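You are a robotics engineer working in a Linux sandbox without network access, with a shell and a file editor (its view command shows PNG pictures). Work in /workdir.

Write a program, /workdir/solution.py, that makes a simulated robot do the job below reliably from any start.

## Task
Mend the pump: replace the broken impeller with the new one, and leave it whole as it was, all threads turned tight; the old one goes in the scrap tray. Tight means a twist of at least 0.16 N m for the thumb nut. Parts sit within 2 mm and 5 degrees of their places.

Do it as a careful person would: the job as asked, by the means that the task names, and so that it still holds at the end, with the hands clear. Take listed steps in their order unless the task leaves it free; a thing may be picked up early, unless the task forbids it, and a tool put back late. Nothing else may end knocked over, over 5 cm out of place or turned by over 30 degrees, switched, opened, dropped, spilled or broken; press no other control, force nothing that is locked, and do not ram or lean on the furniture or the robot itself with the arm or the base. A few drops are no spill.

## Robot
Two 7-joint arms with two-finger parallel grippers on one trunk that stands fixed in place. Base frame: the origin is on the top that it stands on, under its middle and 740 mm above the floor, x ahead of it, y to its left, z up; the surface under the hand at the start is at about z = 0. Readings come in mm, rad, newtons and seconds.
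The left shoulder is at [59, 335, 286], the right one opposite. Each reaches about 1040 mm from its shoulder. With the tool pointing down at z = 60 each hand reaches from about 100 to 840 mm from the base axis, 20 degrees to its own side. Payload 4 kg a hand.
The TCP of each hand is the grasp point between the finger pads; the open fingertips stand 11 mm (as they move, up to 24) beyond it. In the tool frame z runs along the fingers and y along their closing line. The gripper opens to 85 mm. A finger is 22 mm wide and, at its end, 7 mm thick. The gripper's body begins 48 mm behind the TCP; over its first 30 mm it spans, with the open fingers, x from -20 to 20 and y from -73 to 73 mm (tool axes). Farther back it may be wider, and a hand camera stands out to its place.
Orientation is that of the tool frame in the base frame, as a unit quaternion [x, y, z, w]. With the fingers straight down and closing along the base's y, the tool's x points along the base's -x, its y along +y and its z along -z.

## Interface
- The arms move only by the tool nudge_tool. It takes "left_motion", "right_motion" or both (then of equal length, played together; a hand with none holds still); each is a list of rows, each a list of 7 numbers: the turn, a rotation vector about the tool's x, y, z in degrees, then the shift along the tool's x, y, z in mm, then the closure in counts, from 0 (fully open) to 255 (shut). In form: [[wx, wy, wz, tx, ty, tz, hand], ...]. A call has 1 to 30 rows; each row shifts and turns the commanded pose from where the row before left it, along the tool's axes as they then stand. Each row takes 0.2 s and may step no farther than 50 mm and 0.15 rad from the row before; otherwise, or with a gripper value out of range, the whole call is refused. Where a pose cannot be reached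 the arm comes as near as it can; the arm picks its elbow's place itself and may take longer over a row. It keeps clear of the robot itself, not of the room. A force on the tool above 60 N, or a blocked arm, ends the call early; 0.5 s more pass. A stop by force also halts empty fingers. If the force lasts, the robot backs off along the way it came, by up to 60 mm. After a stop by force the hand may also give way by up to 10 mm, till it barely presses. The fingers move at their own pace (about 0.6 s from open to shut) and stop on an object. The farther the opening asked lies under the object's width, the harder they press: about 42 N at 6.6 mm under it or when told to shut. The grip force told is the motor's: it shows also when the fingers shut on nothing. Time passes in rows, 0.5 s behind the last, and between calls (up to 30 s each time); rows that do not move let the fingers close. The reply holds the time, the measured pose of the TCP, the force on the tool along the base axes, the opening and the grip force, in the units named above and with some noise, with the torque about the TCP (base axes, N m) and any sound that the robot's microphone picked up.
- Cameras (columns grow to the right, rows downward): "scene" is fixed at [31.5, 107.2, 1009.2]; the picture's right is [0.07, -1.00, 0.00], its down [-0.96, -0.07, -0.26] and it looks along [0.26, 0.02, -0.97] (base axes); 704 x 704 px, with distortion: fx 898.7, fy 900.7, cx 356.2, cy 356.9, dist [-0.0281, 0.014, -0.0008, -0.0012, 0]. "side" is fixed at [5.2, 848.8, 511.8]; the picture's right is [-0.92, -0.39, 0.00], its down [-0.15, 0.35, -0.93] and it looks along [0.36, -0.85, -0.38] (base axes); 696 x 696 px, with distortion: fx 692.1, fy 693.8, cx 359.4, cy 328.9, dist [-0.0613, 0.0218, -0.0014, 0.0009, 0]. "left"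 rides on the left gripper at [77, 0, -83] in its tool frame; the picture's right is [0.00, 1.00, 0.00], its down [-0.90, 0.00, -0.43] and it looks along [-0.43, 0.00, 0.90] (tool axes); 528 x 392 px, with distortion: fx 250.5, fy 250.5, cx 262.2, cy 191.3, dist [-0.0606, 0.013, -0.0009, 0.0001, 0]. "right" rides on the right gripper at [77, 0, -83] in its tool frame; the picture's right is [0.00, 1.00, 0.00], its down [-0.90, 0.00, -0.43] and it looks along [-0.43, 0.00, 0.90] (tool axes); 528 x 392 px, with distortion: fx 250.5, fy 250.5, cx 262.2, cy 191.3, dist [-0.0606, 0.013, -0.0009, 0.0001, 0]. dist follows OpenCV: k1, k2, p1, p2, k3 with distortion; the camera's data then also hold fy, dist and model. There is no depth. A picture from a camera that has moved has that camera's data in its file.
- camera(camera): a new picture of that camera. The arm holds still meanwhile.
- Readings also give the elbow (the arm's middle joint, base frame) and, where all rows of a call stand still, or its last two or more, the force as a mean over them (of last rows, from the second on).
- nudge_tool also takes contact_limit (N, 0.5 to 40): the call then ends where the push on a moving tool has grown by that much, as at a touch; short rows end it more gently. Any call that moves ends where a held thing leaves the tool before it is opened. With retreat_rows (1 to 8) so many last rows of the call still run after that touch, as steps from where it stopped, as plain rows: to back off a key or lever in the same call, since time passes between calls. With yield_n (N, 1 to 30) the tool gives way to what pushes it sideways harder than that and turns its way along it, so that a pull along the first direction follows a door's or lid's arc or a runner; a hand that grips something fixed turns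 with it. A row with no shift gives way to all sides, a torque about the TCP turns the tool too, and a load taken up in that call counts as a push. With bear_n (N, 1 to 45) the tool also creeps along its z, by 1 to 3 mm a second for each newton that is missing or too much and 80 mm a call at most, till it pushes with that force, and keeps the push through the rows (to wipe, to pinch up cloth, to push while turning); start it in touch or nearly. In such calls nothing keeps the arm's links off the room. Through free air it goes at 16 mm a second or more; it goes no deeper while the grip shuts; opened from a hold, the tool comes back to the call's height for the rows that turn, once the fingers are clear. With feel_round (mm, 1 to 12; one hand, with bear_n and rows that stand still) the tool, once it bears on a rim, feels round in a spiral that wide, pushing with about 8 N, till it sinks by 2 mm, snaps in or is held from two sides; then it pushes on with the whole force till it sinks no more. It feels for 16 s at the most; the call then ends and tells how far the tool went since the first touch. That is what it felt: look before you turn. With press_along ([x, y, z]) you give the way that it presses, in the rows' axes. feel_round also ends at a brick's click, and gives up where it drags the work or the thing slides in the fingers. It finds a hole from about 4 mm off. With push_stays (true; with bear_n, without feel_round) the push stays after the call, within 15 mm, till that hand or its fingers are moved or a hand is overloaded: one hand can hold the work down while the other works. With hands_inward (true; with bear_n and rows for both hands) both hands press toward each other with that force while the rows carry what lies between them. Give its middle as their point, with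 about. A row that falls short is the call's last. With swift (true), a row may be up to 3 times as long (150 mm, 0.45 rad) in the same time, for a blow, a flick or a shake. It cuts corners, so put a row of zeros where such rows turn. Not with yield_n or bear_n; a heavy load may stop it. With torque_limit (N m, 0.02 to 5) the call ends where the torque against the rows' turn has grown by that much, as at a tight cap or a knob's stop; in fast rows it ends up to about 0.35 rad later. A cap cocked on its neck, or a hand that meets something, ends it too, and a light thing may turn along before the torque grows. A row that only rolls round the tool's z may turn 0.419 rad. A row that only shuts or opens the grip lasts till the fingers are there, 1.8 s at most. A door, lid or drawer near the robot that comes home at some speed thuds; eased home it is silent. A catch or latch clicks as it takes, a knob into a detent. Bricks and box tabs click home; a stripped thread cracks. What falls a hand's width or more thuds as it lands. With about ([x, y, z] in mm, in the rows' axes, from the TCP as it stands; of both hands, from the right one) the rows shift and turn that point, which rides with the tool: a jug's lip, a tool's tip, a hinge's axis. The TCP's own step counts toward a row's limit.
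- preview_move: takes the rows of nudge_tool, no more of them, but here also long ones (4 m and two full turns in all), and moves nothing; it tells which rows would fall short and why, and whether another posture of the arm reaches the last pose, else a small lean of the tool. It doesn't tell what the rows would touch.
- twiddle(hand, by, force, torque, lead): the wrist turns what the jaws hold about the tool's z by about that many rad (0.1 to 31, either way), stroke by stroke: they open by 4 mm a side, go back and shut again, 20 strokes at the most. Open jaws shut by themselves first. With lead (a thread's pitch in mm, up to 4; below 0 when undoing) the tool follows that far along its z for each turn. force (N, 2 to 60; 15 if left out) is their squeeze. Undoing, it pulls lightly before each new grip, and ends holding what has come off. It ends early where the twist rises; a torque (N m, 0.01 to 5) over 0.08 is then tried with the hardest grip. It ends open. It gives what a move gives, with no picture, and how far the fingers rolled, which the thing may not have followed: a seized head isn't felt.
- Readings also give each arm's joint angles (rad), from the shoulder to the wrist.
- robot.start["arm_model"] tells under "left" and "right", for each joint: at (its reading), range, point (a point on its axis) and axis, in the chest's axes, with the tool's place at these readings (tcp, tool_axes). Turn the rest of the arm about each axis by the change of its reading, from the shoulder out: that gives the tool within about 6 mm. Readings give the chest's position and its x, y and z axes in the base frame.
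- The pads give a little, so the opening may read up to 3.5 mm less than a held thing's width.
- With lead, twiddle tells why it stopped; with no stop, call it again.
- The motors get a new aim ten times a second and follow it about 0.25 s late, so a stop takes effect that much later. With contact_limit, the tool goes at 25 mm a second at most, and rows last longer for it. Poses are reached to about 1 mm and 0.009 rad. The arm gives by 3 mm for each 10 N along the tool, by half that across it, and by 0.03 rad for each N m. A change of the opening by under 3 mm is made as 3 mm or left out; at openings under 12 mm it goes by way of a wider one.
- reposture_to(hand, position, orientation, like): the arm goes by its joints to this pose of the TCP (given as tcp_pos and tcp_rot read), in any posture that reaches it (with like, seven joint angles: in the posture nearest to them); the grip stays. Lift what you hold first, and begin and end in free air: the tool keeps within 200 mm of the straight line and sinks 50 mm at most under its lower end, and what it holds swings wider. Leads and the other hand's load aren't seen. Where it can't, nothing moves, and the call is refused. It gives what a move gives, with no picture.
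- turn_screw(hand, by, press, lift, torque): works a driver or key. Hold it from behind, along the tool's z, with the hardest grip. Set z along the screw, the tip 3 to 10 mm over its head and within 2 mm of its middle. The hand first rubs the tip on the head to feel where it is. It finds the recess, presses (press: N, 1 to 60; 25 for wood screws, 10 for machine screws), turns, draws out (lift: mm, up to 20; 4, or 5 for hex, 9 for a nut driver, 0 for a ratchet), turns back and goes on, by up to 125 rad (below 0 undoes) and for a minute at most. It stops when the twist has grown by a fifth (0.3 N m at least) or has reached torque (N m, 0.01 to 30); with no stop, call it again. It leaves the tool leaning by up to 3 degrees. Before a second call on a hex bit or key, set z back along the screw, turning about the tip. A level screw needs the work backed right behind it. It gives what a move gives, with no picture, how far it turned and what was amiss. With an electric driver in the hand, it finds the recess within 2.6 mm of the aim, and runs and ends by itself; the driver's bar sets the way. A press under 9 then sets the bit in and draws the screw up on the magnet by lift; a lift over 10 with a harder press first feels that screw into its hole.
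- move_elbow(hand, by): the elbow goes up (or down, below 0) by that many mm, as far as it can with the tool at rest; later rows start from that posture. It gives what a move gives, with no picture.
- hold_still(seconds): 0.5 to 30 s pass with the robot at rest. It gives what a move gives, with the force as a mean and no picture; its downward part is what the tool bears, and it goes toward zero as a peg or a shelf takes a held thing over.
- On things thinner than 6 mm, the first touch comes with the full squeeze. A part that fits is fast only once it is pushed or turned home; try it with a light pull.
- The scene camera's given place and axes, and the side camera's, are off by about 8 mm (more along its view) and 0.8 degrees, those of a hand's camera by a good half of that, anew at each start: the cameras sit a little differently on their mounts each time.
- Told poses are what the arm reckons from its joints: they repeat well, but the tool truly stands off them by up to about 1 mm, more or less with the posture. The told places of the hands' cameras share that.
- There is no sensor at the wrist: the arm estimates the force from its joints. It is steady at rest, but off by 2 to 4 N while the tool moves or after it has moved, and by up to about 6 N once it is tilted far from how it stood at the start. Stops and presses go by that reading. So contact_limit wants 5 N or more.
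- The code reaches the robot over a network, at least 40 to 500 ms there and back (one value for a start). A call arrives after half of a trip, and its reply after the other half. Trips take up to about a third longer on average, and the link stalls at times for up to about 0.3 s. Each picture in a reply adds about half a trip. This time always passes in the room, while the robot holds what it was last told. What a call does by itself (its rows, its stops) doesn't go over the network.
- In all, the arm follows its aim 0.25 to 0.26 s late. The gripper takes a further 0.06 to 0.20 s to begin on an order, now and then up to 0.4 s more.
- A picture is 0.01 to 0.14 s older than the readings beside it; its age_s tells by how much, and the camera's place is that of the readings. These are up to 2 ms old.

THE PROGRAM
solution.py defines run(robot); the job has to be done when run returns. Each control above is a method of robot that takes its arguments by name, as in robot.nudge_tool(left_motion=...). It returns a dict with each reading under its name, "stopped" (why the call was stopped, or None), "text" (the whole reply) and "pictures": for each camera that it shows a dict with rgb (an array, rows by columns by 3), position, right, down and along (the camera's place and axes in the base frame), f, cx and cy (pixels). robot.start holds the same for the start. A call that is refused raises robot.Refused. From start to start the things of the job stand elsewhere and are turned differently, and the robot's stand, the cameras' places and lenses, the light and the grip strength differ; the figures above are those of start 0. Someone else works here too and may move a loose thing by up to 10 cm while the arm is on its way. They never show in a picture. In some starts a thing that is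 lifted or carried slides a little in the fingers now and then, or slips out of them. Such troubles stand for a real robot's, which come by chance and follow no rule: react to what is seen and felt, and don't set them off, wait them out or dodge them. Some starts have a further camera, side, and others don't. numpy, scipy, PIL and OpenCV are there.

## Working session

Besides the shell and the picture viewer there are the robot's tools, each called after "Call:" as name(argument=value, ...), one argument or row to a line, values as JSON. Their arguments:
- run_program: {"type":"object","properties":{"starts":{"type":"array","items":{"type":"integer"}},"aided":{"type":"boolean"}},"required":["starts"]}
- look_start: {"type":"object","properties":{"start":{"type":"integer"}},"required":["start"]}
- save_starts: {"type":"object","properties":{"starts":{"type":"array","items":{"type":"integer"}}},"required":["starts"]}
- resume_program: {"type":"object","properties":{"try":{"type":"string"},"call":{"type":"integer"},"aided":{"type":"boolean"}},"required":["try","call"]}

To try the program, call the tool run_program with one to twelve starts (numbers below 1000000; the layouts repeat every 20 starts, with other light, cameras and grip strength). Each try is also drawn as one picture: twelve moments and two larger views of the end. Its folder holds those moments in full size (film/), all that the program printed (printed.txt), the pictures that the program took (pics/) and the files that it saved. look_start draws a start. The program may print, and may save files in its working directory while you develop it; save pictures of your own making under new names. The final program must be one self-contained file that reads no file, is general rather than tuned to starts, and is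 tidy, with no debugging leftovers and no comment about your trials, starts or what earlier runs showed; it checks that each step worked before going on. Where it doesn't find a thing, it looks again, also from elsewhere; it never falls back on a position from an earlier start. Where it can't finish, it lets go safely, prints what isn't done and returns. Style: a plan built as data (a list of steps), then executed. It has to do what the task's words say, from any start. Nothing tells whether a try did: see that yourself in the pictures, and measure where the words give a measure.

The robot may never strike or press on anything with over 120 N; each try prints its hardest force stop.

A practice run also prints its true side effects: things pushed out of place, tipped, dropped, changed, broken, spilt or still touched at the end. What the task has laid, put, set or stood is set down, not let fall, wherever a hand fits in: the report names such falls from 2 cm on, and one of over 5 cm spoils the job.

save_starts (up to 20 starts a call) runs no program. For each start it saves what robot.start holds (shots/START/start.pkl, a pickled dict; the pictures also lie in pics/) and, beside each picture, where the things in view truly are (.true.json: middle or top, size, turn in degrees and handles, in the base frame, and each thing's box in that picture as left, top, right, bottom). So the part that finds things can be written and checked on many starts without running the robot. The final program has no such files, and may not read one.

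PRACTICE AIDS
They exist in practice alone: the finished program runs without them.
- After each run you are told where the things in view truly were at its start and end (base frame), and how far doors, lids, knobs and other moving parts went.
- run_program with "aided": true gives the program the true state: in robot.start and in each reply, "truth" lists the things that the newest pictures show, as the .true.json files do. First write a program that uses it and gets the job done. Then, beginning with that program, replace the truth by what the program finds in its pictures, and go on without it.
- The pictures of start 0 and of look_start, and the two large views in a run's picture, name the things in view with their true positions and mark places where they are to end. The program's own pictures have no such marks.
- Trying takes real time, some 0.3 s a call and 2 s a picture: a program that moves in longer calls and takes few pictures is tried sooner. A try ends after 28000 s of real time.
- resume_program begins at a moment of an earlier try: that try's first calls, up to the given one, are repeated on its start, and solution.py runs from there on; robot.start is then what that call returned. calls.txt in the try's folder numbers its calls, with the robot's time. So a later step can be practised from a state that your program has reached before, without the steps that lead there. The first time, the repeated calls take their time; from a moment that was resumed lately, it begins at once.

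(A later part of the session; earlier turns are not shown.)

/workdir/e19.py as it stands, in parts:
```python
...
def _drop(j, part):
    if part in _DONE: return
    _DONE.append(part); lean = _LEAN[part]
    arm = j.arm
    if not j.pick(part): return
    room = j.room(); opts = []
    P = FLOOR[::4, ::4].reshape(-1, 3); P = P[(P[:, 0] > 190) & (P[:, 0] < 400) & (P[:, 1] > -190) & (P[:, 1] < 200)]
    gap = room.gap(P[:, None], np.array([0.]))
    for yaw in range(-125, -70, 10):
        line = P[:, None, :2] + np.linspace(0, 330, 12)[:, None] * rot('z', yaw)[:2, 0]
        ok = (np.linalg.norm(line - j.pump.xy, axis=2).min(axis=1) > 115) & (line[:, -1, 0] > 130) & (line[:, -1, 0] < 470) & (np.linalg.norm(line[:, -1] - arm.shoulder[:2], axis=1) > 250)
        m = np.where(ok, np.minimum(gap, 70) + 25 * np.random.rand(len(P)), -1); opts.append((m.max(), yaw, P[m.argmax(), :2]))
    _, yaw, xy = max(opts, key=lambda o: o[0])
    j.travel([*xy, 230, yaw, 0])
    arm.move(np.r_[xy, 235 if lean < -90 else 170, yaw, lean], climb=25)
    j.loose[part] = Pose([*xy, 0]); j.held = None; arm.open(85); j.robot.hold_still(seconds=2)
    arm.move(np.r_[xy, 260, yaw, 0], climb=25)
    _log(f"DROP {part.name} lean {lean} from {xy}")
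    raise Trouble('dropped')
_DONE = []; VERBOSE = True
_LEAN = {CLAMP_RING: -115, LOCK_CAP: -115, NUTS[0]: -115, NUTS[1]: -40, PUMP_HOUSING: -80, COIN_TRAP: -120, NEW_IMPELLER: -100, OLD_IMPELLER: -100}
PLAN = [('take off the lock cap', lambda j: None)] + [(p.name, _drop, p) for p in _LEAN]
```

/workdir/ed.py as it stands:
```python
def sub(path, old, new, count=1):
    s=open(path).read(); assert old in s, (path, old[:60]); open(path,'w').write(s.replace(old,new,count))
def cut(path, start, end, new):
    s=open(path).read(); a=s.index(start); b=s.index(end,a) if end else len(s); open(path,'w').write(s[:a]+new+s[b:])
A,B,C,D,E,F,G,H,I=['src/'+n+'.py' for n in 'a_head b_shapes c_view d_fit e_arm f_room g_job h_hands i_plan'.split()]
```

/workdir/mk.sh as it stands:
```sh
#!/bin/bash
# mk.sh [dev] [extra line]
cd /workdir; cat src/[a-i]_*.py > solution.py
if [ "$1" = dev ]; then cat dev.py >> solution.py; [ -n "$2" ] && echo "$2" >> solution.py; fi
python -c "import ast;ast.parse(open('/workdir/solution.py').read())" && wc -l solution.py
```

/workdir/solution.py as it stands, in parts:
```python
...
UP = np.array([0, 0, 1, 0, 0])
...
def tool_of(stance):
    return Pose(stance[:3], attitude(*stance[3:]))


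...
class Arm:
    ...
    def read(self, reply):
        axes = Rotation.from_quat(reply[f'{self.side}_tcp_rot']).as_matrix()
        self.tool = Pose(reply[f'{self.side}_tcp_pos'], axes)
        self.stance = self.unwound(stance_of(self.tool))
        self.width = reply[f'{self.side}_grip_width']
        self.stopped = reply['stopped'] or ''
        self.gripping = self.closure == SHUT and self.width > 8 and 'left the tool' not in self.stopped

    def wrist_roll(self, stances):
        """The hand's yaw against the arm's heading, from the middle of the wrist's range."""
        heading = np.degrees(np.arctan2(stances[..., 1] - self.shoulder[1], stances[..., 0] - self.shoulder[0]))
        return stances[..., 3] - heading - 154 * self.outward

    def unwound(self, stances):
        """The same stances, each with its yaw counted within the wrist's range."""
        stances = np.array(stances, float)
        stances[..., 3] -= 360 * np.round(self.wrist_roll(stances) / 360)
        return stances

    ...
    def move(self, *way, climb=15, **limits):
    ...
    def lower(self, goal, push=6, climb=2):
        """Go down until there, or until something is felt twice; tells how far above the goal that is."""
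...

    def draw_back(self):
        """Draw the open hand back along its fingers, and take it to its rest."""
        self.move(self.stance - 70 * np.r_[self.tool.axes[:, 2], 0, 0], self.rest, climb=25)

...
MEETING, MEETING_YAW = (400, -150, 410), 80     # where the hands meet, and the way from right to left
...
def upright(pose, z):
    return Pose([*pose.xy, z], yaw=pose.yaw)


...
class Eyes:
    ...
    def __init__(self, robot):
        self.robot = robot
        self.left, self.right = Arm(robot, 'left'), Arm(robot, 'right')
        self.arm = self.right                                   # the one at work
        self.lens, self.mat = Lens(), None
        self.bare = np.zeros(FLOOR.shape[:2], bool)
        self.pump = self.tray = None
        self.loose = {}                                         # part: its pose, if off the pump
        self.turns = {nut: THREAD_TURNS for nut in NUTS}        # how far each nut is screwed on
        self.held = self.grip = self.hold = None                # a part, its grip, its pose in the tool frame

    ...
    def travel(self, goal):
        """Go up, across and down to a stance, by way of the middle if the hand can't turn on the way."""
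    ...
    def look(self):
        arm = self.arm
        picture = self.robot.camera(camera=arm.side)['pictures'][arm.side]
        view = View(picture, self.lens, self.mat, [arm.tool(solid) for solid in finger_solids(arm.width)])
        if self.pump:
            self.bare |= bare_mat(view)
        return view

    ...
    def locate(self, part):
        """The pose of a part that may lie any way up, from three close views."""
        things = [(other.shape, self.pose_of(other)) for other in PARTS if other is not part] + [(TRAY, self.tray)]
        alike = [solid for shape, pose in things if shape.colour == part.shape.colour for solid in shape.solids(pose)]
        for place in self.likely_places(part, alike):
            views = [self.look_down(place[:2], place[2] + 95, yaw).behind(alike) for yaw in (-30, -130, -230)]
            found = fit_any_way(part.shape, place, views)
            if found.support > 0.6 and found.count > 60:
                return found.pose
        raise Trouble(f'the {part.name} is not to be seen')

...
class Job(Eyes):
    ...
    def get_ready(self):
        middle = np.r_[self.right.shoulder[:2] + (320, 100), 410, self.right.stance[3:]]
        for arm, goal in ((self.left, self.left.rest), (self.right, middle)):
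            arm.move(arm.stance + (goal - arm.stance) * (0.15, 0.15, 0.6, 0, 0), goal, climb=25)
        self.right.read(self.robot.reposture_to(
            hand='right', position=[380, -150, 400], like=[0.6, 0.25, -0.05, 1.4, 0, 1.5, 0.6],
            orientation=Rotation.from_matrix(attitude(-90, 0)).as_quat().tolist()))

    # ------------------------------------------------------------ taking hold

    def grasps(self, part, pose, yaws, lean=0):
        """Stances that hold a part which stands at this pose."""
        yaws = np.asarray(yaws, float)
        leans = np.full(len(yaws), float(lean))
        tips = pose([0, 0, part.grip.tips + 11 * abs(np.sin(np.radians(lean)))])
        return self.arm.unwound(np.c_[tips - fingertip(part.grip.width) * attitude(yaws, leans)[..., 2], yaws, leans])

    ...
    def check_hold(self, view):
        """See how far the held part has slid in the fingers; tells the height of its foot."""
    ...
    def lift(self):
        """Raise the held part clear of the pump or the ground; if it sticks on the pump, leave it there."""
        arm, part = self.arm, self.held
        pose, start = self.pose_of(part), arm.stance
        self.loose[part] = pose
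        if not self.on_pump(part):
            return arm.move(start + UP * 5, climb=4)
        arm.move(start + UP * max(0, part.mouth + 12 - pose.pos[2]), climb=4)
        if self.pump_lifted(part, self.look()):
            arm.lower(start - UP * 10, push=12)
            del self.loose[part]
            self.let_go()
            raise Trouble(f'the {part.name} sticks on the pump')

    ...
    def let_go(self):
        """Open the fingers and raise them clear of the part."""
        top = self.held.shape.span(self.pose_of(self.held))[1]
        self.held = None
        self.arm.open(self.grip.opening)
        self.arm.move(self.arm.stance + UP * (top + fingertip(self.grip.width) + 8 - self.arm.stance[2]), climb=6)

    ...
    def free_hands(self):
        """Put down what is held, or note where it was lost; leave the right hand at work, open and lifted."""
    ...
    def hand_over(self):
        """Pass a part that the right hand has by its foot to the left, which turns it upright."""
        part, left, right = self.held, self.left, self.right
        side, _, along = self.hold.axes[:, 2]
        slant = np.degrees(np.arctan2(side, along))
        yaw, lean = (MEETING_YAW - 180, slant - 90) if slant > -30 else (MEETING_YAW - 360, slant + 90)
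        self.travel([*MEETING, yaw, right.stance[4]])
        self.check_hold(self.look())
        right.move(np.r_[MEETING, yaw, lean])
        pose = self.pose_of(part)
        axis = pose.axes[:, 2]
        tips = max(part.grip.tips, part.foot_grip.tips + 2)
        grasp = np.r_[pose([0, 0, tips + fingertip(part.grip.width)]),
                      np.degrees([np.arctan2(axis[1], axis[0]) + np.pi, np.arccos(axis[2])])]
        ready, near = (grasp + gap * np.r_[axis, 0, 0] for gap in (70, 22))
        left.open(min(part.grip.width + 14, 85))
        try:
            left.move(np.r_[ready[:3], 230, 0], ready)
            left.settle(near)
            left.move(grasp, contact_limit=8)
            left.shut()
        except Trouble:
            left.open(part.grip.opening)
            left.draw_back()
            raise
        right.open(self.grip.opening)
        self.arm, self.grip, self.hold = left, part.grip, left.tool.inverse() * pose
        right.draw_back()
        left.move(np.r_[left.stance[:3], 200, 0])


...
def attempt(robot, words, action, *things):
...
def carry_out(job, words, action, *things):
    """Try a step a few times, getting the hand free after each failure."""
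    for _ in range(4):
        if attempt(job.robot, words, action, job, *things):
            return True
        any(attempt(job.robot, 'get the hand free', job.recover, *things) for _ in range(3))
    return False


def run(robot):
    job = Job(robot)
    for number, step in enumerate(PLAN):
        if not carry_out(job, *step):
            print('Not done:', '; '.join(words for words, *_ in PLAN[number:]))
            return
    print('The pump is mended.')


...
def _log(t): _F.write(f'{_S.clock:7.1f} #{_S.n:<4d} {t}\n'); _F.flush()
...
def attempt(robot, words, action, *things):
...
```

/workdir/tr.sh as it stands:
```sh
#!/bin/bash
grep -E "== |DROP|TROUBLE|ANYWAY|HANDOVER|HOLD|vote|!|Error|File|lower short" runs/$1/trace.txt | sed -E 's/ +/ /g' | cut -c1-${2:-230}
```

Call:
resume_program(
  try="022_start116",
  call=305,
  aided=true,
)

```text
start 116: the program ran to its end; ended at 1464 s after 356 calls; force stops 1, the hardest at 60 N; side effects: dp trap is still touched; picture: runs/033_start116/film.png
truly, at the start (base frame, mm): pump motor middle [309.0, -59.0, 61.0], turned -84.0 degrees; new impeller middle [316.0, -232.0, 8.0], turned -31.0 degrees; coin trap middle [309.0, -59.0, 86.0], turned -84.0 degrees; pump housing middle [311.0, -75.0, 97.0], turned -84.0 degrees; clamp ring middle [308.0, -47.0, 116.0], turned -84.0 degrees; lock cap middle [309.0, -59.0, 94.0], turned -84.0 degrees; thumb nut middle [356.0, -80.0, 123.0], turned -84.0 degrees; thumb nut middle [304.0, -8.0, 123.0], turned -84.0 degrees; thumb nut middle [268.0, -88.0, 123.0], turned -84.0 degrees; broken impeller middle [309.0, -59.0, 79.0], turned -84.0 degrees; scrap tray top [147.0, 62.0, 4.0], turned -75.0 degrees; prize wheel leaflet middle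 [675.0, -187.0, 133.0], turned 0.0 degrees; pump leaflet middle [589.0, 140.0, 133.0], turned -90.0 degrees; crown middle [415.0, 190.0, 9.0], turned -90.0 degrees; wheel stand middle [531.0, -410.0, 50.0], turned 0.0 degrees; small tier middle [310.0, 195.0, 12.0], turned -90.0 degrees
truly, at the end (base frame, mm): pump motor middle [309.0, -59.0, 61.0], turned -85.0 degrees; new impeller middle [316.0, -232.0, 8.0], turned -31.0 degrees; coin trap middle [310.0, -59.0, 165.0], turned -55.0 degrees; pump housing middle [259.0, 124.0, 31.0], turned -79.0 degrees; clamp ring middle [400.0, 106.0, 8.0], turned -25.0 degrees; lock cap middle [309.0, -59.0, 94.0], turned -85.0 degrees; thumb nut middle [401.0, -129.0, 11.0], turned 137.0 degrees; thumb nut middle [301.0, 70.0, 11.0], turned 51.0 degrees; thumb nut middle [181.0, -20.0, 11.0], turned 58.0 degrees; broken impeller middle [309.0, -59.0, 79.0], turned -79.0 degrees; scrap tray top [147.0, 62.0, 4.0], turned -75.0 degrees; scrap tray middle [147.0, 62.0, 11.0], turned -75.0 degrees; small tier middle [310.0, 195.0, 12.0], turned -90.0 degrees; crown middle [415.0, 190.0, 9.0], turned -90.0 degrees; switch knob middle [220.0, 215.0, 9.0], turned -20.0 degrees; pump leaflet middle [589.0, 140.0, 133.0], turned -90.0 degrees
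746 Could not clamp ring: stopped in row 13 (right hand): the arm was blocked (forearm on something outside); the commanded pose is now the measured one
747 Could not get the hand free: there is no room for the clamp ring
749 Could not get the hand free: there is no room for the clamp ring
751 Could not get the hand free: there is no room for the clamp ring
769 Could not lock cap: the fingers have not got the lock cap
838 Could not thumb nut 1: dropped
892 Could not get the hand free: the arm falls short
896 Could not get the hand free: the arm falls short
897 Could not get the hand free: there is no room for the thumb nut 1
903 Could not thumb nut 2: the arm falls short
912 Could not get the hand free: the arm falls short
1033 Could not get the hand free: the arm falls short
1107 Could not get the hand free: the arm falls short
1132 Could not housing: the fingers are empty
1145 Could not get the hand free: the arm falls short
1160 Could not get the hand free: the arm falls short
1170 Could not get the hand free: the arm falls short
1196 Could not coin trap: stopped in row 16 (right hand): the arm was blocked (upper arm on something outside); the commanded pose is now the measured one
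1197 Could not get the hand free: there is no room for the coin trap
1199 Could not get the hand free: there is no room for the coin trap
1201 Could not get the hand free: there is no room for the coin trap
1207 Could not new impeller: the arm falls short
1322 Could not get the hand free: stopped in row 30 (left hand): the force on the tool passed its limit at 60 N (the readings are from after the stop); the commanded pose is now the measured one
1326 Could not get the hand free: the arm falls short
1454 Could not get the hand free: the arm falls short
1462 Could not broken impeller: the arm falls short
The pump is mended.
robot 1464 s, real 477 s, cpu 58, calls 356, pictures 100
```

```bash
cd /workdir && ./tr.sh 033_start116 260 | head -90
```

```text
 717.3 #0 == take off the lock cap
 717.3 #0 == clamp ring
 736.0 #14 HOLD clamp ring hold=[ 0.6 -0.6 26.5] w=40.3 ff=30.8 stance=[410.2 80.3 26.5 -15.3 -0.2] q=[ 0.5 1. -0.8 1.5 0.8 1. 1.4]
 746.3 #17 !nudge_tool stopped in row 13 (right hand): the arm was blocked (forearm on something outside); the commanded pose is now the measured one rolled=None p=[371.2 117.2 247.5] w=40.3 q=[-0.4 1.6 -1.5 1.9 0.2 0.3 1.5]
 746.3 #17 ** TROUBLE stopped in row 13 (right hand): the arm was blocked (forearm on something outside); the commanded pose is now the measured one [play < move < _drop]
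 746.3 #17 == get the hand free
 747.4 #18 ** TROUBLE there is no room for the clamp ring [free_place < free_hands < recover]
 747.4 #18 == get the hand free
 749.0 #19 ** TROUBLE there is no room for the clamp ring [free_place < free_hands < recover]
 749.0 #19 == get the hand free
 750.6 #20 ** TROUBLE there is no room for the clamp ring [free_place < free_hands < recover]
 750.6 #20 == clamp ring
 750.6 #20 == lock cap
 768.8 #32 ** TROUBLE the fingers have not got the lock cap [take_hold < new < pick < _drop]
 768.8 #32 == get the hand free
 782.4 #37 lower short=5.1 off=[0.2 0.7] F=[-1.6 1.7 2.6]
 799.6 #46 ANYWAY lock cap place=[308.4 -58.5 94.7] s=0.92 n=99 at=[308.6 -58.7 87.2] tilt=2 yaw=-1 low=86.9 TRUE [([309.0, -59.0, 94.0], 0)]
 799.6 #47 == lock cap
 799.6 #47 == thumb nut 1
 821.2 #60 HOLD thumb nut 1 hold=[-0.3 -0.6 27.9] w=23.1 ff=31.3 stance=[179.5 -69.9 27.9 -59.7 -0.2] q=[ 0.8 0.6 -0.4 2.4 0.8 0.3 0.1]
 831.9 #64 !nudge_tool ['heard: thud'] None rolled=None p=[ 199.9 -160.6 234.4] w=85.3 q=[-1. 1.6 -0.6 2.3 -0.6 1.1 3. ]
 838.4 #66 DROP thumb nut 1 lean -115 from [ 200. -160.]
 838.4 #66 ** TROUBLE dropped [_drop]
 838.4 #66 == get the hand free
 841.1 #69 vote 0.000 None views=1
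 845.0 #71 vote 0.270 [ 200. -170. 14.] views=2
 857.2 #77 ANYWAY thumb nut place=[ 200. -170. 14.] s=0.92 n=170 at=[ 202.5 -172.4 19.8] tilt=179 yaw=-177 low=-0.9 TRUE [([203.0, -172.0, 11.0], 180), ([301.0, 70.0, 11.0], 0), ([181.0, -20.0, 11.0], 0)]
 874.0 #85 HOLD thumb nut 1 hold=[ 0.1 -0.6 18.7] w=14.1 ff=31.9 stance=[ 202.2 -169.4 38.3 -87.6 10.3] q=[-1.7 -0.6 -2.4 2.4 -0.7 0.4 1.5]
 889.5 #91 !nudge_tool ['left hand out of reach, approached as far as the arm can: row 12 (row 12: joint 6, 7 at its end (1 is at the shoulder); short by 29.0 mm and 0.14 rad)'] None rolled=None p=[ 399.5 -149.9 410.4] w=14.1 q=[-2.8 -0.4 -2.1 2.1 -1.3 2. 2.5]
 890.6 #92 HANDOVER left back: L [366.8 134.5 406.7 276.3 0.1] w=32.3 q=[ 2.9 -0.9 1. 1.4 0.8 2. 3.1] F=[-0.1 2.3 0.3] R [ 400. -150.1 410.7 -100. -79.3] q=[-2.8 -0.4 -2.1 2.1 -1.3 2. 2.5] hold=[ 0.1 -0.6 18.7]
 891.8 #94 !nudge_tool ['left hand out of reach, approached as far as the arm can: row 1 (row 1: joint 6, 7 at its end (1 is at the shoulder); short by 21.0 mm and 0.0 rad)'] None rolled=None p=[ 399.5 -149.7 410.5] w=14.1 q=[-2.8 -0.4 -2.1 2.1 -1.3 2. 2.5]
 891.8 #94 ** TROUBLE the arm falls short [move < draw_back < _draw_back < hand_over < stand_up < recover]
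 891.8 #94 == get the hand free
 896.0 #96 !nudge_tool ['right hand out of reach, approached as far as the arm can: row 9 (row 9: joint 1, 7 at its end (1 is at the shoulder); short by 6.0 mm and 0.0 rad)'] None rolled=None p=[ 280.6 -106.6 303.5] w=13.7 q=[-3.1 -0.5 -2.5 2.5 -1. 1.8 3.1]
 896.0 #96 ** TROUBLE the arm falls short [move < travel < free_hands < recover]
 896.0 #96 == get the hand free
 897.1 #97 ** TROUBLE there is no room for the thumb nut 1 [free_place < free_hands < recover]
 897.1 #97 == thumb nut 1
 897.1 #97 == thumb nut 2
 900.2 #99 !nudge_tool ['heard: thud'] None rolled=None p=[ 280.7 -106.5 307.9] w=32.8 q=[-3.1 -0.5 -2.5 2.4 -1. 1.8 3. ]
 903.4 #100 !nudge_tool ['right hand out of reach, approached as far as the arm can: row 12 (row 12: the arm would meet the other arm; short by 4.0 mm and 0.017 rad)'] None rolled=None p=[299.4 66.3 169.8] w=32.8 q=[-1.7 -0.6 -2.5 1.7 -0.4 1.1 1.5]
 903.4 #100 ** TROUBLE the arm falls short [move < travel < reach_for < pick < _drop]
 903.4 #100 == get the hand free
 907.1 #103 vote 0.000 None views=1
 911.0 #105 vote 0.033 [280. -90. 8.] views=2
 912.5 #106 !nudge_tool ['right hand out of reach, approached as far as the arm can: row 2 (row 2: the arm would meet the other arm; short by 16.0 mm and 0.087 rad)'] None rolled=None p=[303.9 72.5 263. ] w=32.8 q=[-1.9 -0.5 -2.7 1.4 -0.2 1.3 2.8]
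 912.5 #106 ** TROUBLE the arm falls short [move < travel < looks_around < likely_places < locate < stand_up < recover]
 912.5 #106 == get the hand free
 915.7 #108 !nudge_tool ['right hand out of reach, approached as far as the arm can: row 4 (row 4: the arm would meet the other arm; short by 6.0 mm and 0.0 rad)'] None rolled=None p=[301.3 69.3 231.1] w=32.8 q=[-1.7 -0.5 -2.5 1.5 -0.3 1.2 2.9]
 917.2 #110 vote 0.000 None views=1
 926.0 #113 vote 0.178 [280. -70. 74.] views=2
 940.4 #119 ANYWAY thumb nut place=[280. -70. 74.] s=0.79 n=159 at=[288.4 -65.4 73.2] tilt=44 yaw=146 low=68.4 TRUE [([282.0, -67.0, 81.0], 44), ([301.0, 70.0, 11.0], 0), ([181.0, -20.0, 11.0], 0)]
 953.7 #126 HOLD thumb nut 2 hold=[14. -0.9 30. ] w=23.5 ff=31.8 stance=[ 279. -68.1 104.2 -165.5 4.6] q=[-1.6 -0.7 -2. 2.1 -0.8 1. 0.3]
 967.8 #131 lower short=4.4 off=[ 0.1 -0.1] F=[-0.6 1.9 0.8]
 976.0 #136 vote 0.000 None views=1
 980.7 #138 vote 0.259 [160. -90. 8.] views=2
 996.4 #144 ANYWAY thumb nut place=[160. -90. 8.] s=0.76 n=154 at=[155.5 -80.2 10.9] tilt=89 yaw=-14 low=-0.5 TRUE [([159.0, -89.0, 12.0], 90), ([301.0, 70.0, 11.0], 0), ([181.0, -20.0, 11.0], 0)]
 1016.8 #154 HOLD thumb nut 2 hold=[-3.5 -0.6 20.8] w=14.1 ff=31.6 stance=[151.2 -69.8 29.3 -67.6 20. ] q=[-1.3 -0.8 -2.5 2.1 -0.3 0.7 1. ]
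 1030.4 #161 !nudge_tool ['left hand out of reach, approached as far as the arm can: row 1 (row 1: joint 6, 7 at its end (1 is at the shoulder); short by 27.0 mm and 0.122 rad)'] None rolled=None p=[ 399.5 -150.1 409.9] w=14.1 q=[-1.8 -0.5 -1.3 1.5 -0.8 1.8 -1
 1031.5 #162 HANDOVER left back: L [365.7 130.7 406.8 275.5 0.7] w=32.3 q=[ 2.9 -0.9 1. 1.4 0.8 2. 3.1] F=[0.4 0.7 0.4] R [ 399.4 -150.1 409.9 -280. 19.1] q=[-1.8 -0.5 -1.3 1.5 -0.8 1.8 -1.4] hold=[-3.5 -0.6 20.8]
 1032.7 #164 !nudge_tool ['left hand out of reach, approached as far as the arm can: row 1 (row 1: joint 6, 7 at its end (1 is at the shoulder); short by 21.0 mm and 0.0 rad)'] None rolled=None p=[ 399.5 -150.1 409.9] w=14.1 q=[-1.8 -0.5 -1.3 1.5 -0.8 1.8 -1.4
 1032.7 #164 ** TROUBLE the arm falls short [move < draw_back < _draw_back < hand_over < stand_up < recover]
 1032.7 #164 == get the hand free
 1047.5 #169 lower short=4.3 off=[-0.5 0. ] F=[0. 0.9 2.8]
 1056.1 #174 vote 0.000 None views=1
 1060.8 #176 vote 0.234 [160. -85. 20.] views=2
 1076.0 #182 ANYWAY thumb nut place=[160. -85. 20.] s=0.66 n=117 at=[163.1 -71.8 12. ] tilt=91 yaw=162 low=0.0 TRUE [([161.0, -81.0, 12.0], 90), ([301.0, 70.0, 11.0], 0), ([181.0, -20.0, 11.0], 0)]
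 1091.7 #188 HOLD thumb nut 2 hold=[-3.6 -0.5 20.5] w=14.7 ff=31.8 stance=[ 165.2 -62.5 30.9 -101. 15. ] q=[-1.4 -0.8 -2.4 2.1 -0.6 0.8 0.9]
 1104.5 #195 !nudge_tool ['left hand out of reach, approached as far as the arm can: row 1 (row 1: joint 6, 7 at its end (1 is at the shoulder); short by 28.0 mm and 0.122 rad)'] None rolled=None p=[ 399.5 -149.8 410.5] w=14.7 q=[-1.8 -0.5 -1.3 1.5 -0.8 1.8 -1
 1105.5 #196 HANDOVER left back: L [364.4 127.9 407.8 274.9 0.7] w=33.6 q=[ 2.9 -0.9 1. 1.4 0.8 2. 3.1] F=[1.3 1.6 0.5] R [ 399.5 -149.7 410.5 -280.2 16.1] q=[-1.8 -0.5 -1.3 1.5 -0.8 1.8 -1.4] hold=[-3.6 -0.5 20.5]
 1106.7 #198 !nudge_tool ['left hand out of reach, approached as far as the arm can: row 1 (row 1: joint 6, 7 at its end (1 is at the shoulder); short by 21.0 mm and 0.0 rad)'] None rolled=None p=[ 399.5 -149.8 410.5] w=14.7 q=[-1.8 -0.5 -1.3 1.5 -0.8 1.8 -1.4
 1106.7 #198 ** TROUBLE the arm falls short [move < draw_back < _draw_back < hand_over < stand_up < recover]
 1106.7 #198 == thumb nut 2
 1106.7 #198 == housing
 1109.2 #200 !nudge_tool ['heard: thud'] None rolled=None p=[ 399.6 -149.9 410.3] w=43.7 q=[-1.8 -0.5 -1.4 1.5 -0.8 1.8 -1.4]
 1129.2 #212 HOLD housing hold=[-0.3 -0.7 68.4] w=32.8 ff=32.0 stance=[240.1 120.2 68.4 -75.5 0. ] q=[-1.7 -0.8 -2.6 1.7 -0.5 0.8 1.1]
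 1132.3 #214 !nudge_tool stopped in row 5 (right hand): the held thing left the tool; the commanded pose is now the measured one rolled=None p=[240.3 120.7 135.7] w=0.0 q=[-1.6 -0.7 -2.5 1.6 -0.4 1. 1. ]
 1132.3 #214 ** TROUBLE the fingers are empty [play < move < travel < _drop]
 1132.3 #214 == get the hand free
 1137.4 #218 vote 0.000 None views=1
 1142.1 #220 vote 0.235 [255. 135. 14.] views=2
 1145.1 #221 !nudge_tool ['right hand out of reach, approached as far as the arm can: row 9 (row 9: the arm would meet the other arm; short by 5.0 mm and 0.087 rad)'] None rolled=None p=[250.3 130.4 198.8] w=30.0 q=[-1.6 -0.6 -2.5 1.5 -0.4 1.2 2.1]
 1145.1 #221 ** TROUBLE the arm falls short [move < travel < look_down < locate < stand_up < recover]
 1145.1 #221 == get the hand free
 1147.5 #224 vote 0.000 None views=1
 1154.5 #226 vote 0.234 [255. 135. 14.] views=2
 1159.6 #227 !nudge_tool ['right hand out of reach, approached as far as the arm can: row 20 (row 20: the arm would meet the other arm; short by 4.0 mm and 0.14 rad)'] None rolled=None p=[251. 131.1 197.5] w=30.0 q=[-1.5 -0.7 -2.3 1.5 -0.5 1.2 1.1]
 1159.6 #227 ** TROUBLE the arm falls short [move < travel < look_down < locate < stand_up < recover]
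 1159.6 #227 == get the hand free
 1162.1 #230 vote 0.000 None views=1
```

```bash
cd /workdir && python - <<'E'
from ed import *
sub(E,"    def draw_back(self):",'''    def swing(self, stance):
        """Go by the joints to a stance high in the air, with the elbow up."""
        stance = self.unwound(stance)
        roll = 0.4 - self.outward * np.radians(self.wrist_roll(stance))
        self.read(self.robot.reposture_to(
            hand=self.side, position=stance[:3].tolist(), like=[0.6, 0.25, -0.05, 1.4, 0, 1.5, float(roll)],
            orientation=Rotation.from_matrix(tool_of(stance).axes).as_quat().tolist()))

    def draw_back(self):''')
cut(H,"        self.right.read(self.robot.reposture_to(","    # ------------------------------------------------------------ taking hold","        self.right.swing([*MEETING, -90, 0])\n\n")
sub(H,"""        self.travel([*MEETING, yaw, right.stance[4]])
        self.check_hold(self.look())
""","""        self.travel([*MEETING, *right.stance[3:]])
        right.swing([*MEETING, yaw, 0])
        self.check_hold(self.look())
""")
sub(H,"""            left.move(np.r_[ready[:3], 230, 0], ready)
""","""            left.move(np.r_[ready[:3] + 60 * axis, 230, 0], ready)
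""")
sub(H,"""        right.draw_back()
        left.move(np.r_[left.stance[:3], 200, 0])
""","""        right.draw_back()
""")
sub(H,"to the left, which turns it upright.","over to the left hand.")
sub(H,"""        arm, part = self.arm, self.held
        if part and arm.gripping:
""","""        arm, part = self.arm, self.held
        if abs(arm.stance[4]) > 45:
            arm.move(np.r_[arm.stance[:3], 150 * arm.outward, 0])
        if part and arm.gripping:
""")
sub(H,"""            self.arm = self.right

""","""            self.arm = self.right
            self.right.move(np.r_[MEETING, self.right.stance[3], 0])
            self.right.swing([*MEETING, -90, 0])

    def give_up(self):
        """Put down right here whatever the hand still holds."""
        if self.held and self.arm.gripping:
            self.arm.lower(self.arm.stance - UP * self.arm.stance[2], climb=4)
            self.let_go()
        self.free_hands()

""")
sub(G,"found.support > 0.6 and found.count > 60:\n                return found.pose","found.support > 0.55 and found.count > 60:\n                return found.pose")
sub(I,"""        any(attempt(job.robot, 'get the hand free', job.recover, *things) for _ in range(3))
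""","""        any(attempt(job.robot, 'put things right', job.recover, *things) for _ in range(3))
        if job.held or job.arm is job.left:
            break
""")
sub(I,"""            print('Not done:',""","""            attempt(robot, 'let go', job.give_up)
            print('Not done:',""")
sub('e19.py',"range(-125, -70, 10)","range(-95, -70, 10)")
sub('e19.py',"    _log(f\"DROP","    arm.move(np.r_[MEETING, -90, 0]); arm.swing([*MEETING, -90, 0])\n    _log(f\"DROP")
sub('e19.py',"('take off the lock cap', lambda j: None)","('take off the lock cap', _left)")
sub('e19.py',"_DONE = [];","def _left(j):\n    j.left.stance[3] = 0; j.left.move(j.left.rest)\n_DONE = [];")
E
./mk.sh dev "RESUME='/workdir/runs/022_start116/state_0305.pkl'"; cat e19.py >> solution.py; sed -i 's/| cut -c1/| grep -v "None views" | cut -c1/' tr.sh
```

```text
1647 solution.py  File "<stdin>", line 35
    ""","""            self.arm = self.right
        ^^^^^^^^^^^^^^^^^^^^^^^^^^^^^^^^^^^^
SyntaxError: invalid syntax. Perhaps you forgot a comma?
```

Call:
resume_program(
  try="022_start116",
  call=305,
  aided=true,
)

```text
start 116: the program ran to its end; ended at 1311 s after 295 calls; force stops 0; side effects: dp impeller is still touched; picture: runs/034_start116/film.png
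truly, at the start (base frame, mm): pump motor middle [309.0, -59.0, 61.0], turned -84.0 degrees; new impeller middle [316.0, -232.0, 8.0], turned -31.0 degrees; coin trap middle [309.0, -59.0, 86.0], turned -84.0 degrees; pump housing middle [311.0, -75.0, 97.0], turned -84.0 degrees; clamp ring middle [308.0, -47.0, 116.0], turned -84.0 degrees; lock cap middle [309.0, -59.0, 94.0], turned -84.0 degrees; thumb nut middle [356.0, -80.0, 123.0], turned -84.0 degrees; thumb nut middle [304.0, -8.0, 123.0], turned -84.0 degrees; thumb nut middle [268.0, -88.0, 123.0], turned -84.0 degrees; broken impeller middle [309.0, -59.0, 79.0], turned -84.0 degrees; scrap tray top [147.0, 62.0, 4.0], turned -75.0 degrees; prize wheel leaflet middle [675.0, -187.0, 133.0], turned 0.0 degrees; pump leaflet middle [589.0, 140.0, 133.0], turned -90.0 degrees; crown middle [415.0, 190.0, 9.0], turned -90.0 degrees; wheel stand middle [531.0, -410.0, 50.0], turned 0.0 degrees; small tier middle [310.0, 195.0, 12.0], turned -90.0 degrees
truly, at the end (base frame, mm): pump motor middle [309.0, -59.0, 61.0], turned -85.0 degrees; new impeller middle [404.0, -126.0, 417.0], turned 170.0 degrees; coin trap middle [232.0, -297.0, 32.0], turned 128.0 degrees; pump housing middle [241.0, 104.0, 31.0], turned -90.0 degrees; clamp ring middle [400.0, 105.0, 8.0], turned -25.0 degrees; lock cap middle [309.0, -59.0, 94.0], turned -85.0 degrees; thumb nut middle [272.0, -303.0, 12.0], turned 92.0 degrees; thumb nut middle [201.0, -316.0, 12.0], turned -104.0 degrees; thumb nut middle [179.0, -31.0, 11.0], turned 56.0 degrees; broken impeller middle [309.0, -58.0, 79.0], turned -98.0 degrees; scrap tray top [147.0, 62.0, 4.0], turned -75.0 degrees; pump leaflet middle [589.0, 140.0, 133.0], turned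 -90.0 degrees; crown middle [415.0, 190.0, 9.0], turned -90.0 degrees; small tier middle [310.0, 195.0, 12.0], turned -90.0 degrees; prize wheel leaflet middle [676.0, -179.0, 133.0], turned -1.0 degrees; switch knob middle [220.0, 215.0, 9.0], turned -20.0 degrees
746 Could not clamp ring: stopped in row 13 (right hand): the arm was blocked (forearm on something outside); the commanded pose is now the measured one
747 Could not get the hand free: there is no room for the clamp ring
749 Could not get the hand free: there is no room for the clamp ring
751 Could not get the hand free: there is no room for the clamp ring
768 Could not lock cap: the fingers have not got the lock cap
822 Could not thumb nut 1: the fingers are empty
881 Could not get the hand free: the arm falls short
884 Could not get the hand free: the arm falls short
888 Could not get the hand free: the arm falls short
920 Could not thumb nut 2: dropped
932 Could not get the hand free: the hand cannot get at the thumb nut 2
962 Could not get the hand free: the hand cannot get at the thumb nut 2
1012 Could not get the hand free: the fingers are empty
1015 Could not housing: the fingers are empty
1083 Could not coin trap: dropped
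1102 Could not get the hand free: the hand cannot get at the coin trap
1124 Could not get the hand free: the hand cannot get at the coin trap
1146 Could not get the hand free: the hand cannot get at the coin trap
1182 Could not new impeller: dropped
1244 Could not get the hand free: the fingers are empty
1310 Could not get the hand free: the arm falls short
1311 Could not get the hand free: there is no room for the new impeller
The pump is mended.
robot 1311 s, real 319 s, cpu 48, calls 295, pictures 82
```

```bash
cd /workdir && python - <<'E'
from ed import *
sub(E,"    def draw_back(self):",'''    def swing(self, stance):
        """Go by the joints to a stance high in the air, with the elbow up."""
        stance = self.unwound(stance)
        roll = 0.4 - self.outward * np.radians(self.wrist_roll(stance))
        self.read(self.robot.reposture_to(
            hand=self.side, position=stance[:3].tolist(), like=[0.6, 0.25, -0.05, 1.4, 0, 1.5, float(roll)],
            orientation=Rotation.from_matrix(tool_of(stance).axes).as_quat().tolist()))

    def draw_back(self):''')
cut(H,"        self.right.read(self.robot.reposture_to(","    # ------------------------------------------------------------ taking hold","        self.right.swing([*MEETING, -90, 0])\n\n")
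sub(H,"""        self.travel([*MEETING, yaw, right.stance[4]])
        self.check_hold(self.look())
""","""        self.travel([*MEETING, *right.stance[3:]])
        right.swing([*MEETING, yaw, 0])
        self.check_hold(self.look())
""")
sub(H,"""            left.move(np.r_[ready[:3], 230, 0], ready)
""","""            left.move(np.r_[ready[:3] + 60 * axis, 230, 0], ready)
""")
sub(H,"""        right.draw_back()
        left.move(np.r_[left.stance[:3], 200, 0])
""","""        right.draw_back()
""")
sub(H,"to the left, which turns it upright.","over to the left hand.")
sub(H,"""        arm, part = self.arm, self.held
        if part and arm.gripping:
""","""        arm, part = self.arm, self.held
        if abs(arm.stance[4]) > 45:
            arm.move(np.r_[arm.stance[:3], 150 * arm.outward, 0])
        if part and arm.gripping:
""")
sub(H,"""            self.arm = self.right

""",'''            self.arm = self.right
            self.right.move(np.r_[MEETING, self.right.stance[3], 0])
            self.right.swing([*MEETING, -90, 0])

    def give_up(self):
        """Put down right here whatever the hand still holds."""
        if self.held and self.arm.gripping:
            self.arm.lower(self.arm.stance - UP * self.arm.stance[2], climb=4)
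            self.let_go()
        self.free_hands()

''')
sub(G,"found.support > 0.6 and found.count > 60:\n                return found.pose","found.support > 0.55 and found.count > 60:\n                return found.pose")
sub(I,"""        any(attempt(job.robot, 'get the hand free', job.recover, *things) for _ in range(3))
""","""        any(attempt(job.robot, 'put things right', job.recover, *things) for _ in range(3))
        if job.held or job.arm is job.left:
            break
""")
sub(I,"""            print('Not done:',""","""            attempt(robot, 'let go', job.give_up)
            print('Not done:',""")
sub('e19.py',"range(-125, -70, 10)","range(-95, -70, 10)")
sub('e19.py',"    _log(f\"DROP","    arm.move(np.r_[MEETING, -90, 0]); arm.swing([*MEETING, -90, 0])\n    _log(f\"DROP")
sub('e19.py',"('take off the lock cap', lambda j: None)","('take off the lock cap', _left)")
sub('e19.py',"_DONE = [];","def _left(j):\n    j.left.stance[3] = 0; j.left.move(j.left.rest)\n_DONE = [];")
sub('e19.py',"(P[:, 1] > -190)","(P[:, 1] > -100)")
print('ok')
E
./mk.sh dev "RESUME='/workdir/runs/022_start116/state_0305.pkl'"; cat e19.py >> solution.py; ./tr.sh 034_start116 250 | grep -A14 "== thumb nut 1" | head -30;  ./tr.sh 034_start116 250 | grep -A18 "== new impeller" | head -24
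```

```text
ok
1667 solution.py
 798.4 #46 == thumb nut 1
 818.3 #57 HOLD thumb nut 1 hold=[ 0.3 -0.3 28.5] w=23.5 ff=31.9 stance=[179.7 -70.3 28.5 -60. 0.4] q=[ 0.8 0.6 -0.4 2.4 0.8 0.3 0.1]
 821.7 #59 !nudge_tool stopped in row 6 (right hand): the held thing left the tool; the commanded pose is now the measured one rolled=None p=[179.9 -70.8 118.2] w=0.0 q=[ 0.5 0.4 -0.8 2.3 0.5 0.6 0.4]
 821.7 #59 ** TROUBLE the fingers are empty [play < move < travel < _drop]
 821.7 #59 == get the hand free
 831.2 #65 vote 0.258 [145. -95. 8.] views=2
 846.5 #71 ANYWAY thumb nut place=[145. -95. 8.] s=0.94 n=209 at=[145. -93.4 20.2] tilt=180 yaw=179 low=-0.4 TRUE [([146.0, -93.0, 11.0], 180), ([301.0, 70.0, 11.0], 0), ([181.0, -20.0, 11.0], 0)]
 863.4 #78 HOLD thumb nut 1 hold=[ 0.4 -0.9 18.1] w=14.5 ff=31.6 stance=[145.3 -92.3 38.3 -90.8 5.3] q=[ 0.9 0.6 -0.5 2.4 0.8 0.5 -0.5]
 878.8 #84 !nudge_tool ['left hand out of reach, approached as far as the arm can: row 11 (row 11: joint 6, 7 at its end (1 is at the shoulder); short by 5.0 mm and 0.017 rad)'] None rolled=None p=[ 399.7 -150. 410.6] w=14.5 q=[-0.9 0.4 -0.6 2.2 -1.3
 879.9 #85 HANDOVER left back: L [366.7 139.7 410.1 277.3 0.1] w=33.6 q=[ 2.8 -0.8 1. 1.4 0.8 2. 3.1] F=[0.3 2.3 0.5] R [ 399.7 -150. 410.7 -100.3 -85.5] q=[-0.9 0.4 -0.6 2.2 -1.3 1.5 2.5] hold=[ 0.4 -0.9 18.1]
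 881.0 #87 !nudge_tool ['left hand out of reach, approached as far as the arm can: row 1 (row 1: joint 6, 7 at its end (1 is at the shoulder); short by 21.0 mm and 0.0 rad)'] None rolled=None p=[ 399.7 -150. 410.5] w=14.5 q=[-0.9 0.4 -0.6 2.2 -1.3 1.
 881.0 #87 ** TROUBLE the arm falls short [move < draw_back < _draw_back < hand_over < stand_up < recover]
 881.0 #87 == get the hand free
 884.5 #89 !nudge_tool ['right hand out of reach, approached as far as the arm can: row 5 (row 5: joint 4 at its end (1 is at the shoulder); short by 0.0 mm and 0.087 rad)'] None rolled=None p=[ 289.6 -112.3 415.3] w=14.5 q=[-1. 0. -0.5 2.5 -1.3 1.6 
 884.5 #89 ** TROUBLE the arm falls short [move < travel < free_hands < recover]
--
 887.5 #91 == thumb nut 1
 887.5 #91 == thumb nut 2
 890.0 #93 !nudge_tool ['heard: thud'] None rolled=None p=[ 284.9 -111.1 411.5] w=33.6 q=[-1.4 0.1 -1. 2.5 -1.3 1.5 2.6]
 905.0 #103 HOLD thumb nut 2 hold=[-0.8 -0.5 28.7] w=23.5 ff=32.0 stance=[299.9 69.4 28.7 -60. 0. ] q=[ 0.8 0.8 -0.4 1.8 0.5 0.7 0.6]
 913.3 #106 !nudge_tool ['right hand out of reach, approached as far as the arm can: row 5 (row 5: joint 4 at its end (1 is at the shoulder); short by 11.0 mm and 0.122 rad)'] None rolled=None p=[ 200.6 -179.9 180.6] w=23.5 q=[-0.3 0. -0.3 2.5 -0.7 0
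 915.0 #107 !nudge_tool ['heard: thud'] None rolled=None p=[ 200.7 -179.9 180.6] w=85.3 q=[-0.3 0. -0.3 2.5 -0.7 0.9 2.4]
 919.5 #109 DROP thumb nut 2 lean -40 from [ 200. -180.]
 919.5 #109 ** TROUBLE dropped [_drop]
 919.5 #109 == get the hand free
 926.2 #114 vote 0.189 [ 200. -310. 20.] views=2
 932.2 #120 ANYWAY thumb nut place=[ 200. -310. 20.] s=0.85 n=70 at=[ 211.7 -310.7 18.1] tilt=94 yaw=-33 low=5.1 TRUE [([272.0, -305.0, 12.0], 90), ([202.0, -313.0, 12.0], 90), ([181.0, -20.0, 11.0], 0)]
 932.2 #120 ** TROUBLE the hand cannot get at the thumb nut 2 [gather < stand_up < recover]
 932.2 #120 == get the hand free
 947.2 #125 vote 0.264 [ 200. -315. 8.] views=2
 1145.7 #216 == new impeller
 1165.5 #228 HOLD new impeller hold=[ 0.6 -0.6 23.9] w=46.0 ff=32.1 stance=[ 316.2 -236. 23.9 -115.6 -0.1] q=[-2.5 -0.6 -2.6 2.4 -1. 0.4 1.9]
 1175.8 #232 !nudge_tool ['heard: thud'] None rolled=None p=[ 200.2 -169.8 235. ] w=84.8 q=[-1.4 1.9 -1.3 2.4 0.2 0.8 1.7]
 1181.8 #234 DROP new impeller lean -100 from [ 200. -170.]
 1181.8 #234 ** TROUBLE dropped [_drop]
 1181.8 #234 == get the hand free
 1188.4 #239 vote 0.120 [150. -50. 62.] views=2
 1200.0 #245 ANYWAY new impeller place=[150. -50. 62.] s=0.15 n=55 at=[152.4 -28.6 52.6] tilt=132 yaw=-101 low=26.0 TRUE [([145.0, -18.0, 8.0], 180)]
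 1207.0 #247 vote 0.206 [145. -20. 20.] views=3
 1221.6 #253 ANYWAY new impeller place=[145. -20. 20.] s=0.95 n=345 at=[144. -17.9 15.4] tilt=179 yaw=154 low=0.2 TRUE [([145.0, -18.0, 8.0], 180)]
 1241.8 #262 lower short=6.9 off=[-0.3 1.2] F=[-1.7 0.1 2.3]
 1243.7 #263 ** TROUBLE the fingers are empty [play < shut < gather < stand_up < recover]
 1243.7 #263 == get the hand free
 1256.3 #269 vote 0.301 [145. -20. 8.] views=2
 1271.8 #275 ANYWAY new impeller place=[145. -20. 8.] s=0.94 n=363 at=[144. -18.5 15.5] tilt=179 yaw=148 low=0.4 TRUE [([144.0, -18.0, 8.0], 180)]
 1291.5 #284 HOLD new impeller hold=[-0.2 -0.7 17.6] w=44.7 ff=32.4 stance=[146.3 -21. 32.9 -47.1 -9.9] q=[ 0.8 0.6 -0.4 2.3 0.3 0.2 0.8]
 1307.5 #291 !nudge_tool ['left hand out of reach, approached as far as the arm can: row 1 (row 1: joint 6, 7 at its end (1 is at the shoulder); short by 29.0 mm and 0.14 rad)'] None rolled=None p=[ 399.4 -150.2 409.7] w=44.7 q=[-0.5 0.5 -0.2 2.3 -1.
 1308.6 #292 HANDOVER left back: L [365.8 137.9 410.9 277.3 0.1] w=52.5 q=[ 2.8 -0.8 1. 1.4 0.8 2. 3.1] F=[0.7 1.7 0.7] R [ 399.3 -150. 410.1 -100.1 -99.6] q=[-0.5 0.5 -0.2 2.3 -1.4 1.7 2.8] hold=[-0.2 -0.7 17.6]
 1309.9 #294 !nudge_tool ['left hand out of reach, approached as far as the arm can: row 1 (row 1: joint 6, 7 at its end (1 is at the shoulder); short by 21.0 mm and 0.0 rad)'] None rolled=None p=[ 399.4 -150.2 409.7] w=44.7 q=[-0.5 0.5 -0.2 2.3 -1.4
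--
 1311.0 #295 == new impeller
 1311.0 #295 == broken impeller
```

Call:
resume_program(
  try="022_start116",
  call=305,
  aided=true,
)

```text
start 116: the program ran to its end; ended at 1100 s after 212 calls; force stops 0; side effects: none; picture: runs/035_start116/film.png
truly, at the start (base frame, mm): pump motor middle [309.0, -59.0, 61.0], turned -84.0 degrees; new impeller middle [316.0, -232.0, 8.0], turned -31.0 degrees; coin trap middle [309.0, -59.0, 86.0], turned -84.0 degrees; pump housing middle [311.0, -75.0, 97.0], turned -84.0 degrees; clamp ring middle [308.0, -47.0, 116.0], turned -84.0 degrees; lock cap middle [309.0, -59.0, 94.0], turned -84.0 degrees; thumb nut middle [356.0, -80.0, 123.0], turned -84.0 degrees; thumb nut middle [304.0, -8.0, 123.0], turned -84.0 degrees; thumb nut middle [268.0, -88.0, 123.0], turned -84.0 degrees; broken impeller middle [309.0, -59.0, 79.0], turned -84.0 degrees; scrap tray top [147.0, 62.0, 4.0], turned -75.0 degrees; prize wheel leaflet middle [675.0, -187.0, 133.0], turned 0.0 degrees; pump leaflet middle [589.0, 140.0, 133.0], turned -90.0 degrees; crown middle [415.0, 190.0, 9.0], turned -90.0 degrees; wheel stand middle [531.0, -410.0, 50.0], turned 0.0 degrees; small tier middle [310.0, 195.0, 12.0], turned -90.0 degrees
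truly, at the end (base frame, mm): pump motor middle [309.0, -59.0, 61.0], turned -85.0 degrees; new impeller middle [381.0, -199.0, 8.0], turned -21.0 degrees; coin trap middle [140.0, 160.0, 20.0], turned -69.0 degrees; pump housing middle [241.0, 114.0, 31.0], turned -91.0 degrees; clamp ring middle [403.0, 91.0, 8.0], turned -18.0 degrees; lock cap middle [130.0, -60.0, 7.0], turned 165.0 degrees; thumb nut middle [180.0, -70.0, 11.0], turned 7.0 degrees; thumb nut middle [301.0, 70.0, 11.0], turned 51.0 degrees; thumb nut middle [181.0, -20.0, 11.0], turned 58.0 degrees; broken impeller middle [309.0, -59.0, 79.0], turned -85.0 degrees; scrap tray top [147.0, 62.0, 4.0], turned -75.0 degrees; scrap tray middle [147.0, 62.0, 11.0], turned -75.0 degrees; wheel disc middle [290.0, -395.0, 16.0], turned 14.0 degrees; small tier middle [310.0, 195.0, 12.0], turned -90.0 degrees; crown middle [415.0, 190.0, 9.0], turned -90.0 degrees; pump leaflet middle [589.0, 140.0, 133.0], turned -90.0 degrees
749 Could not clamp ring: stopped in row 13 (right hand): the arm was blocked (forearm on something outside); the commanded pose is now the measured one
834 Could not lock cap: stopped in row 12 (right hand): the arm was blocked (forearm on something outside); the commanded pose is now the measured one
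904 Could not thumb nut 1: the arm falls short
926 Could not put things right: the arm falls short
931 Could not put things right: the arm falls short
934 Could not put things right: the arm falls short
936 Could not thumb nut 2: the arm falls short
938 Could not put things right: the arm falls short
940 Could not put things right: the arm falls short
942 Could not put things right: the arm falls short
962 Could not housing: the arm falls short
982 Could not put things right: the arm falls short
986 Could not put things right: the arm falls short
992 Could not put things right: the arm falls short
1013 Could not coin trap: the arm falls short
1033 Could not put things right: the arm falls short
1037 Could not put things right: the arm falls short
1041 Could not put things right: the arm falls short
1066 Could not new impeller: the arm falls short
1088 Could not put things right: the arm falls short
1092 Could not put things right: the arm falls short
1097 Could not put things right: the arm falls short
1098 Could not broken impeller: the arm falls short
The pump is mended.
robot 1100 s, real 216 s, cpu 19, calls 212, pictures 41
```

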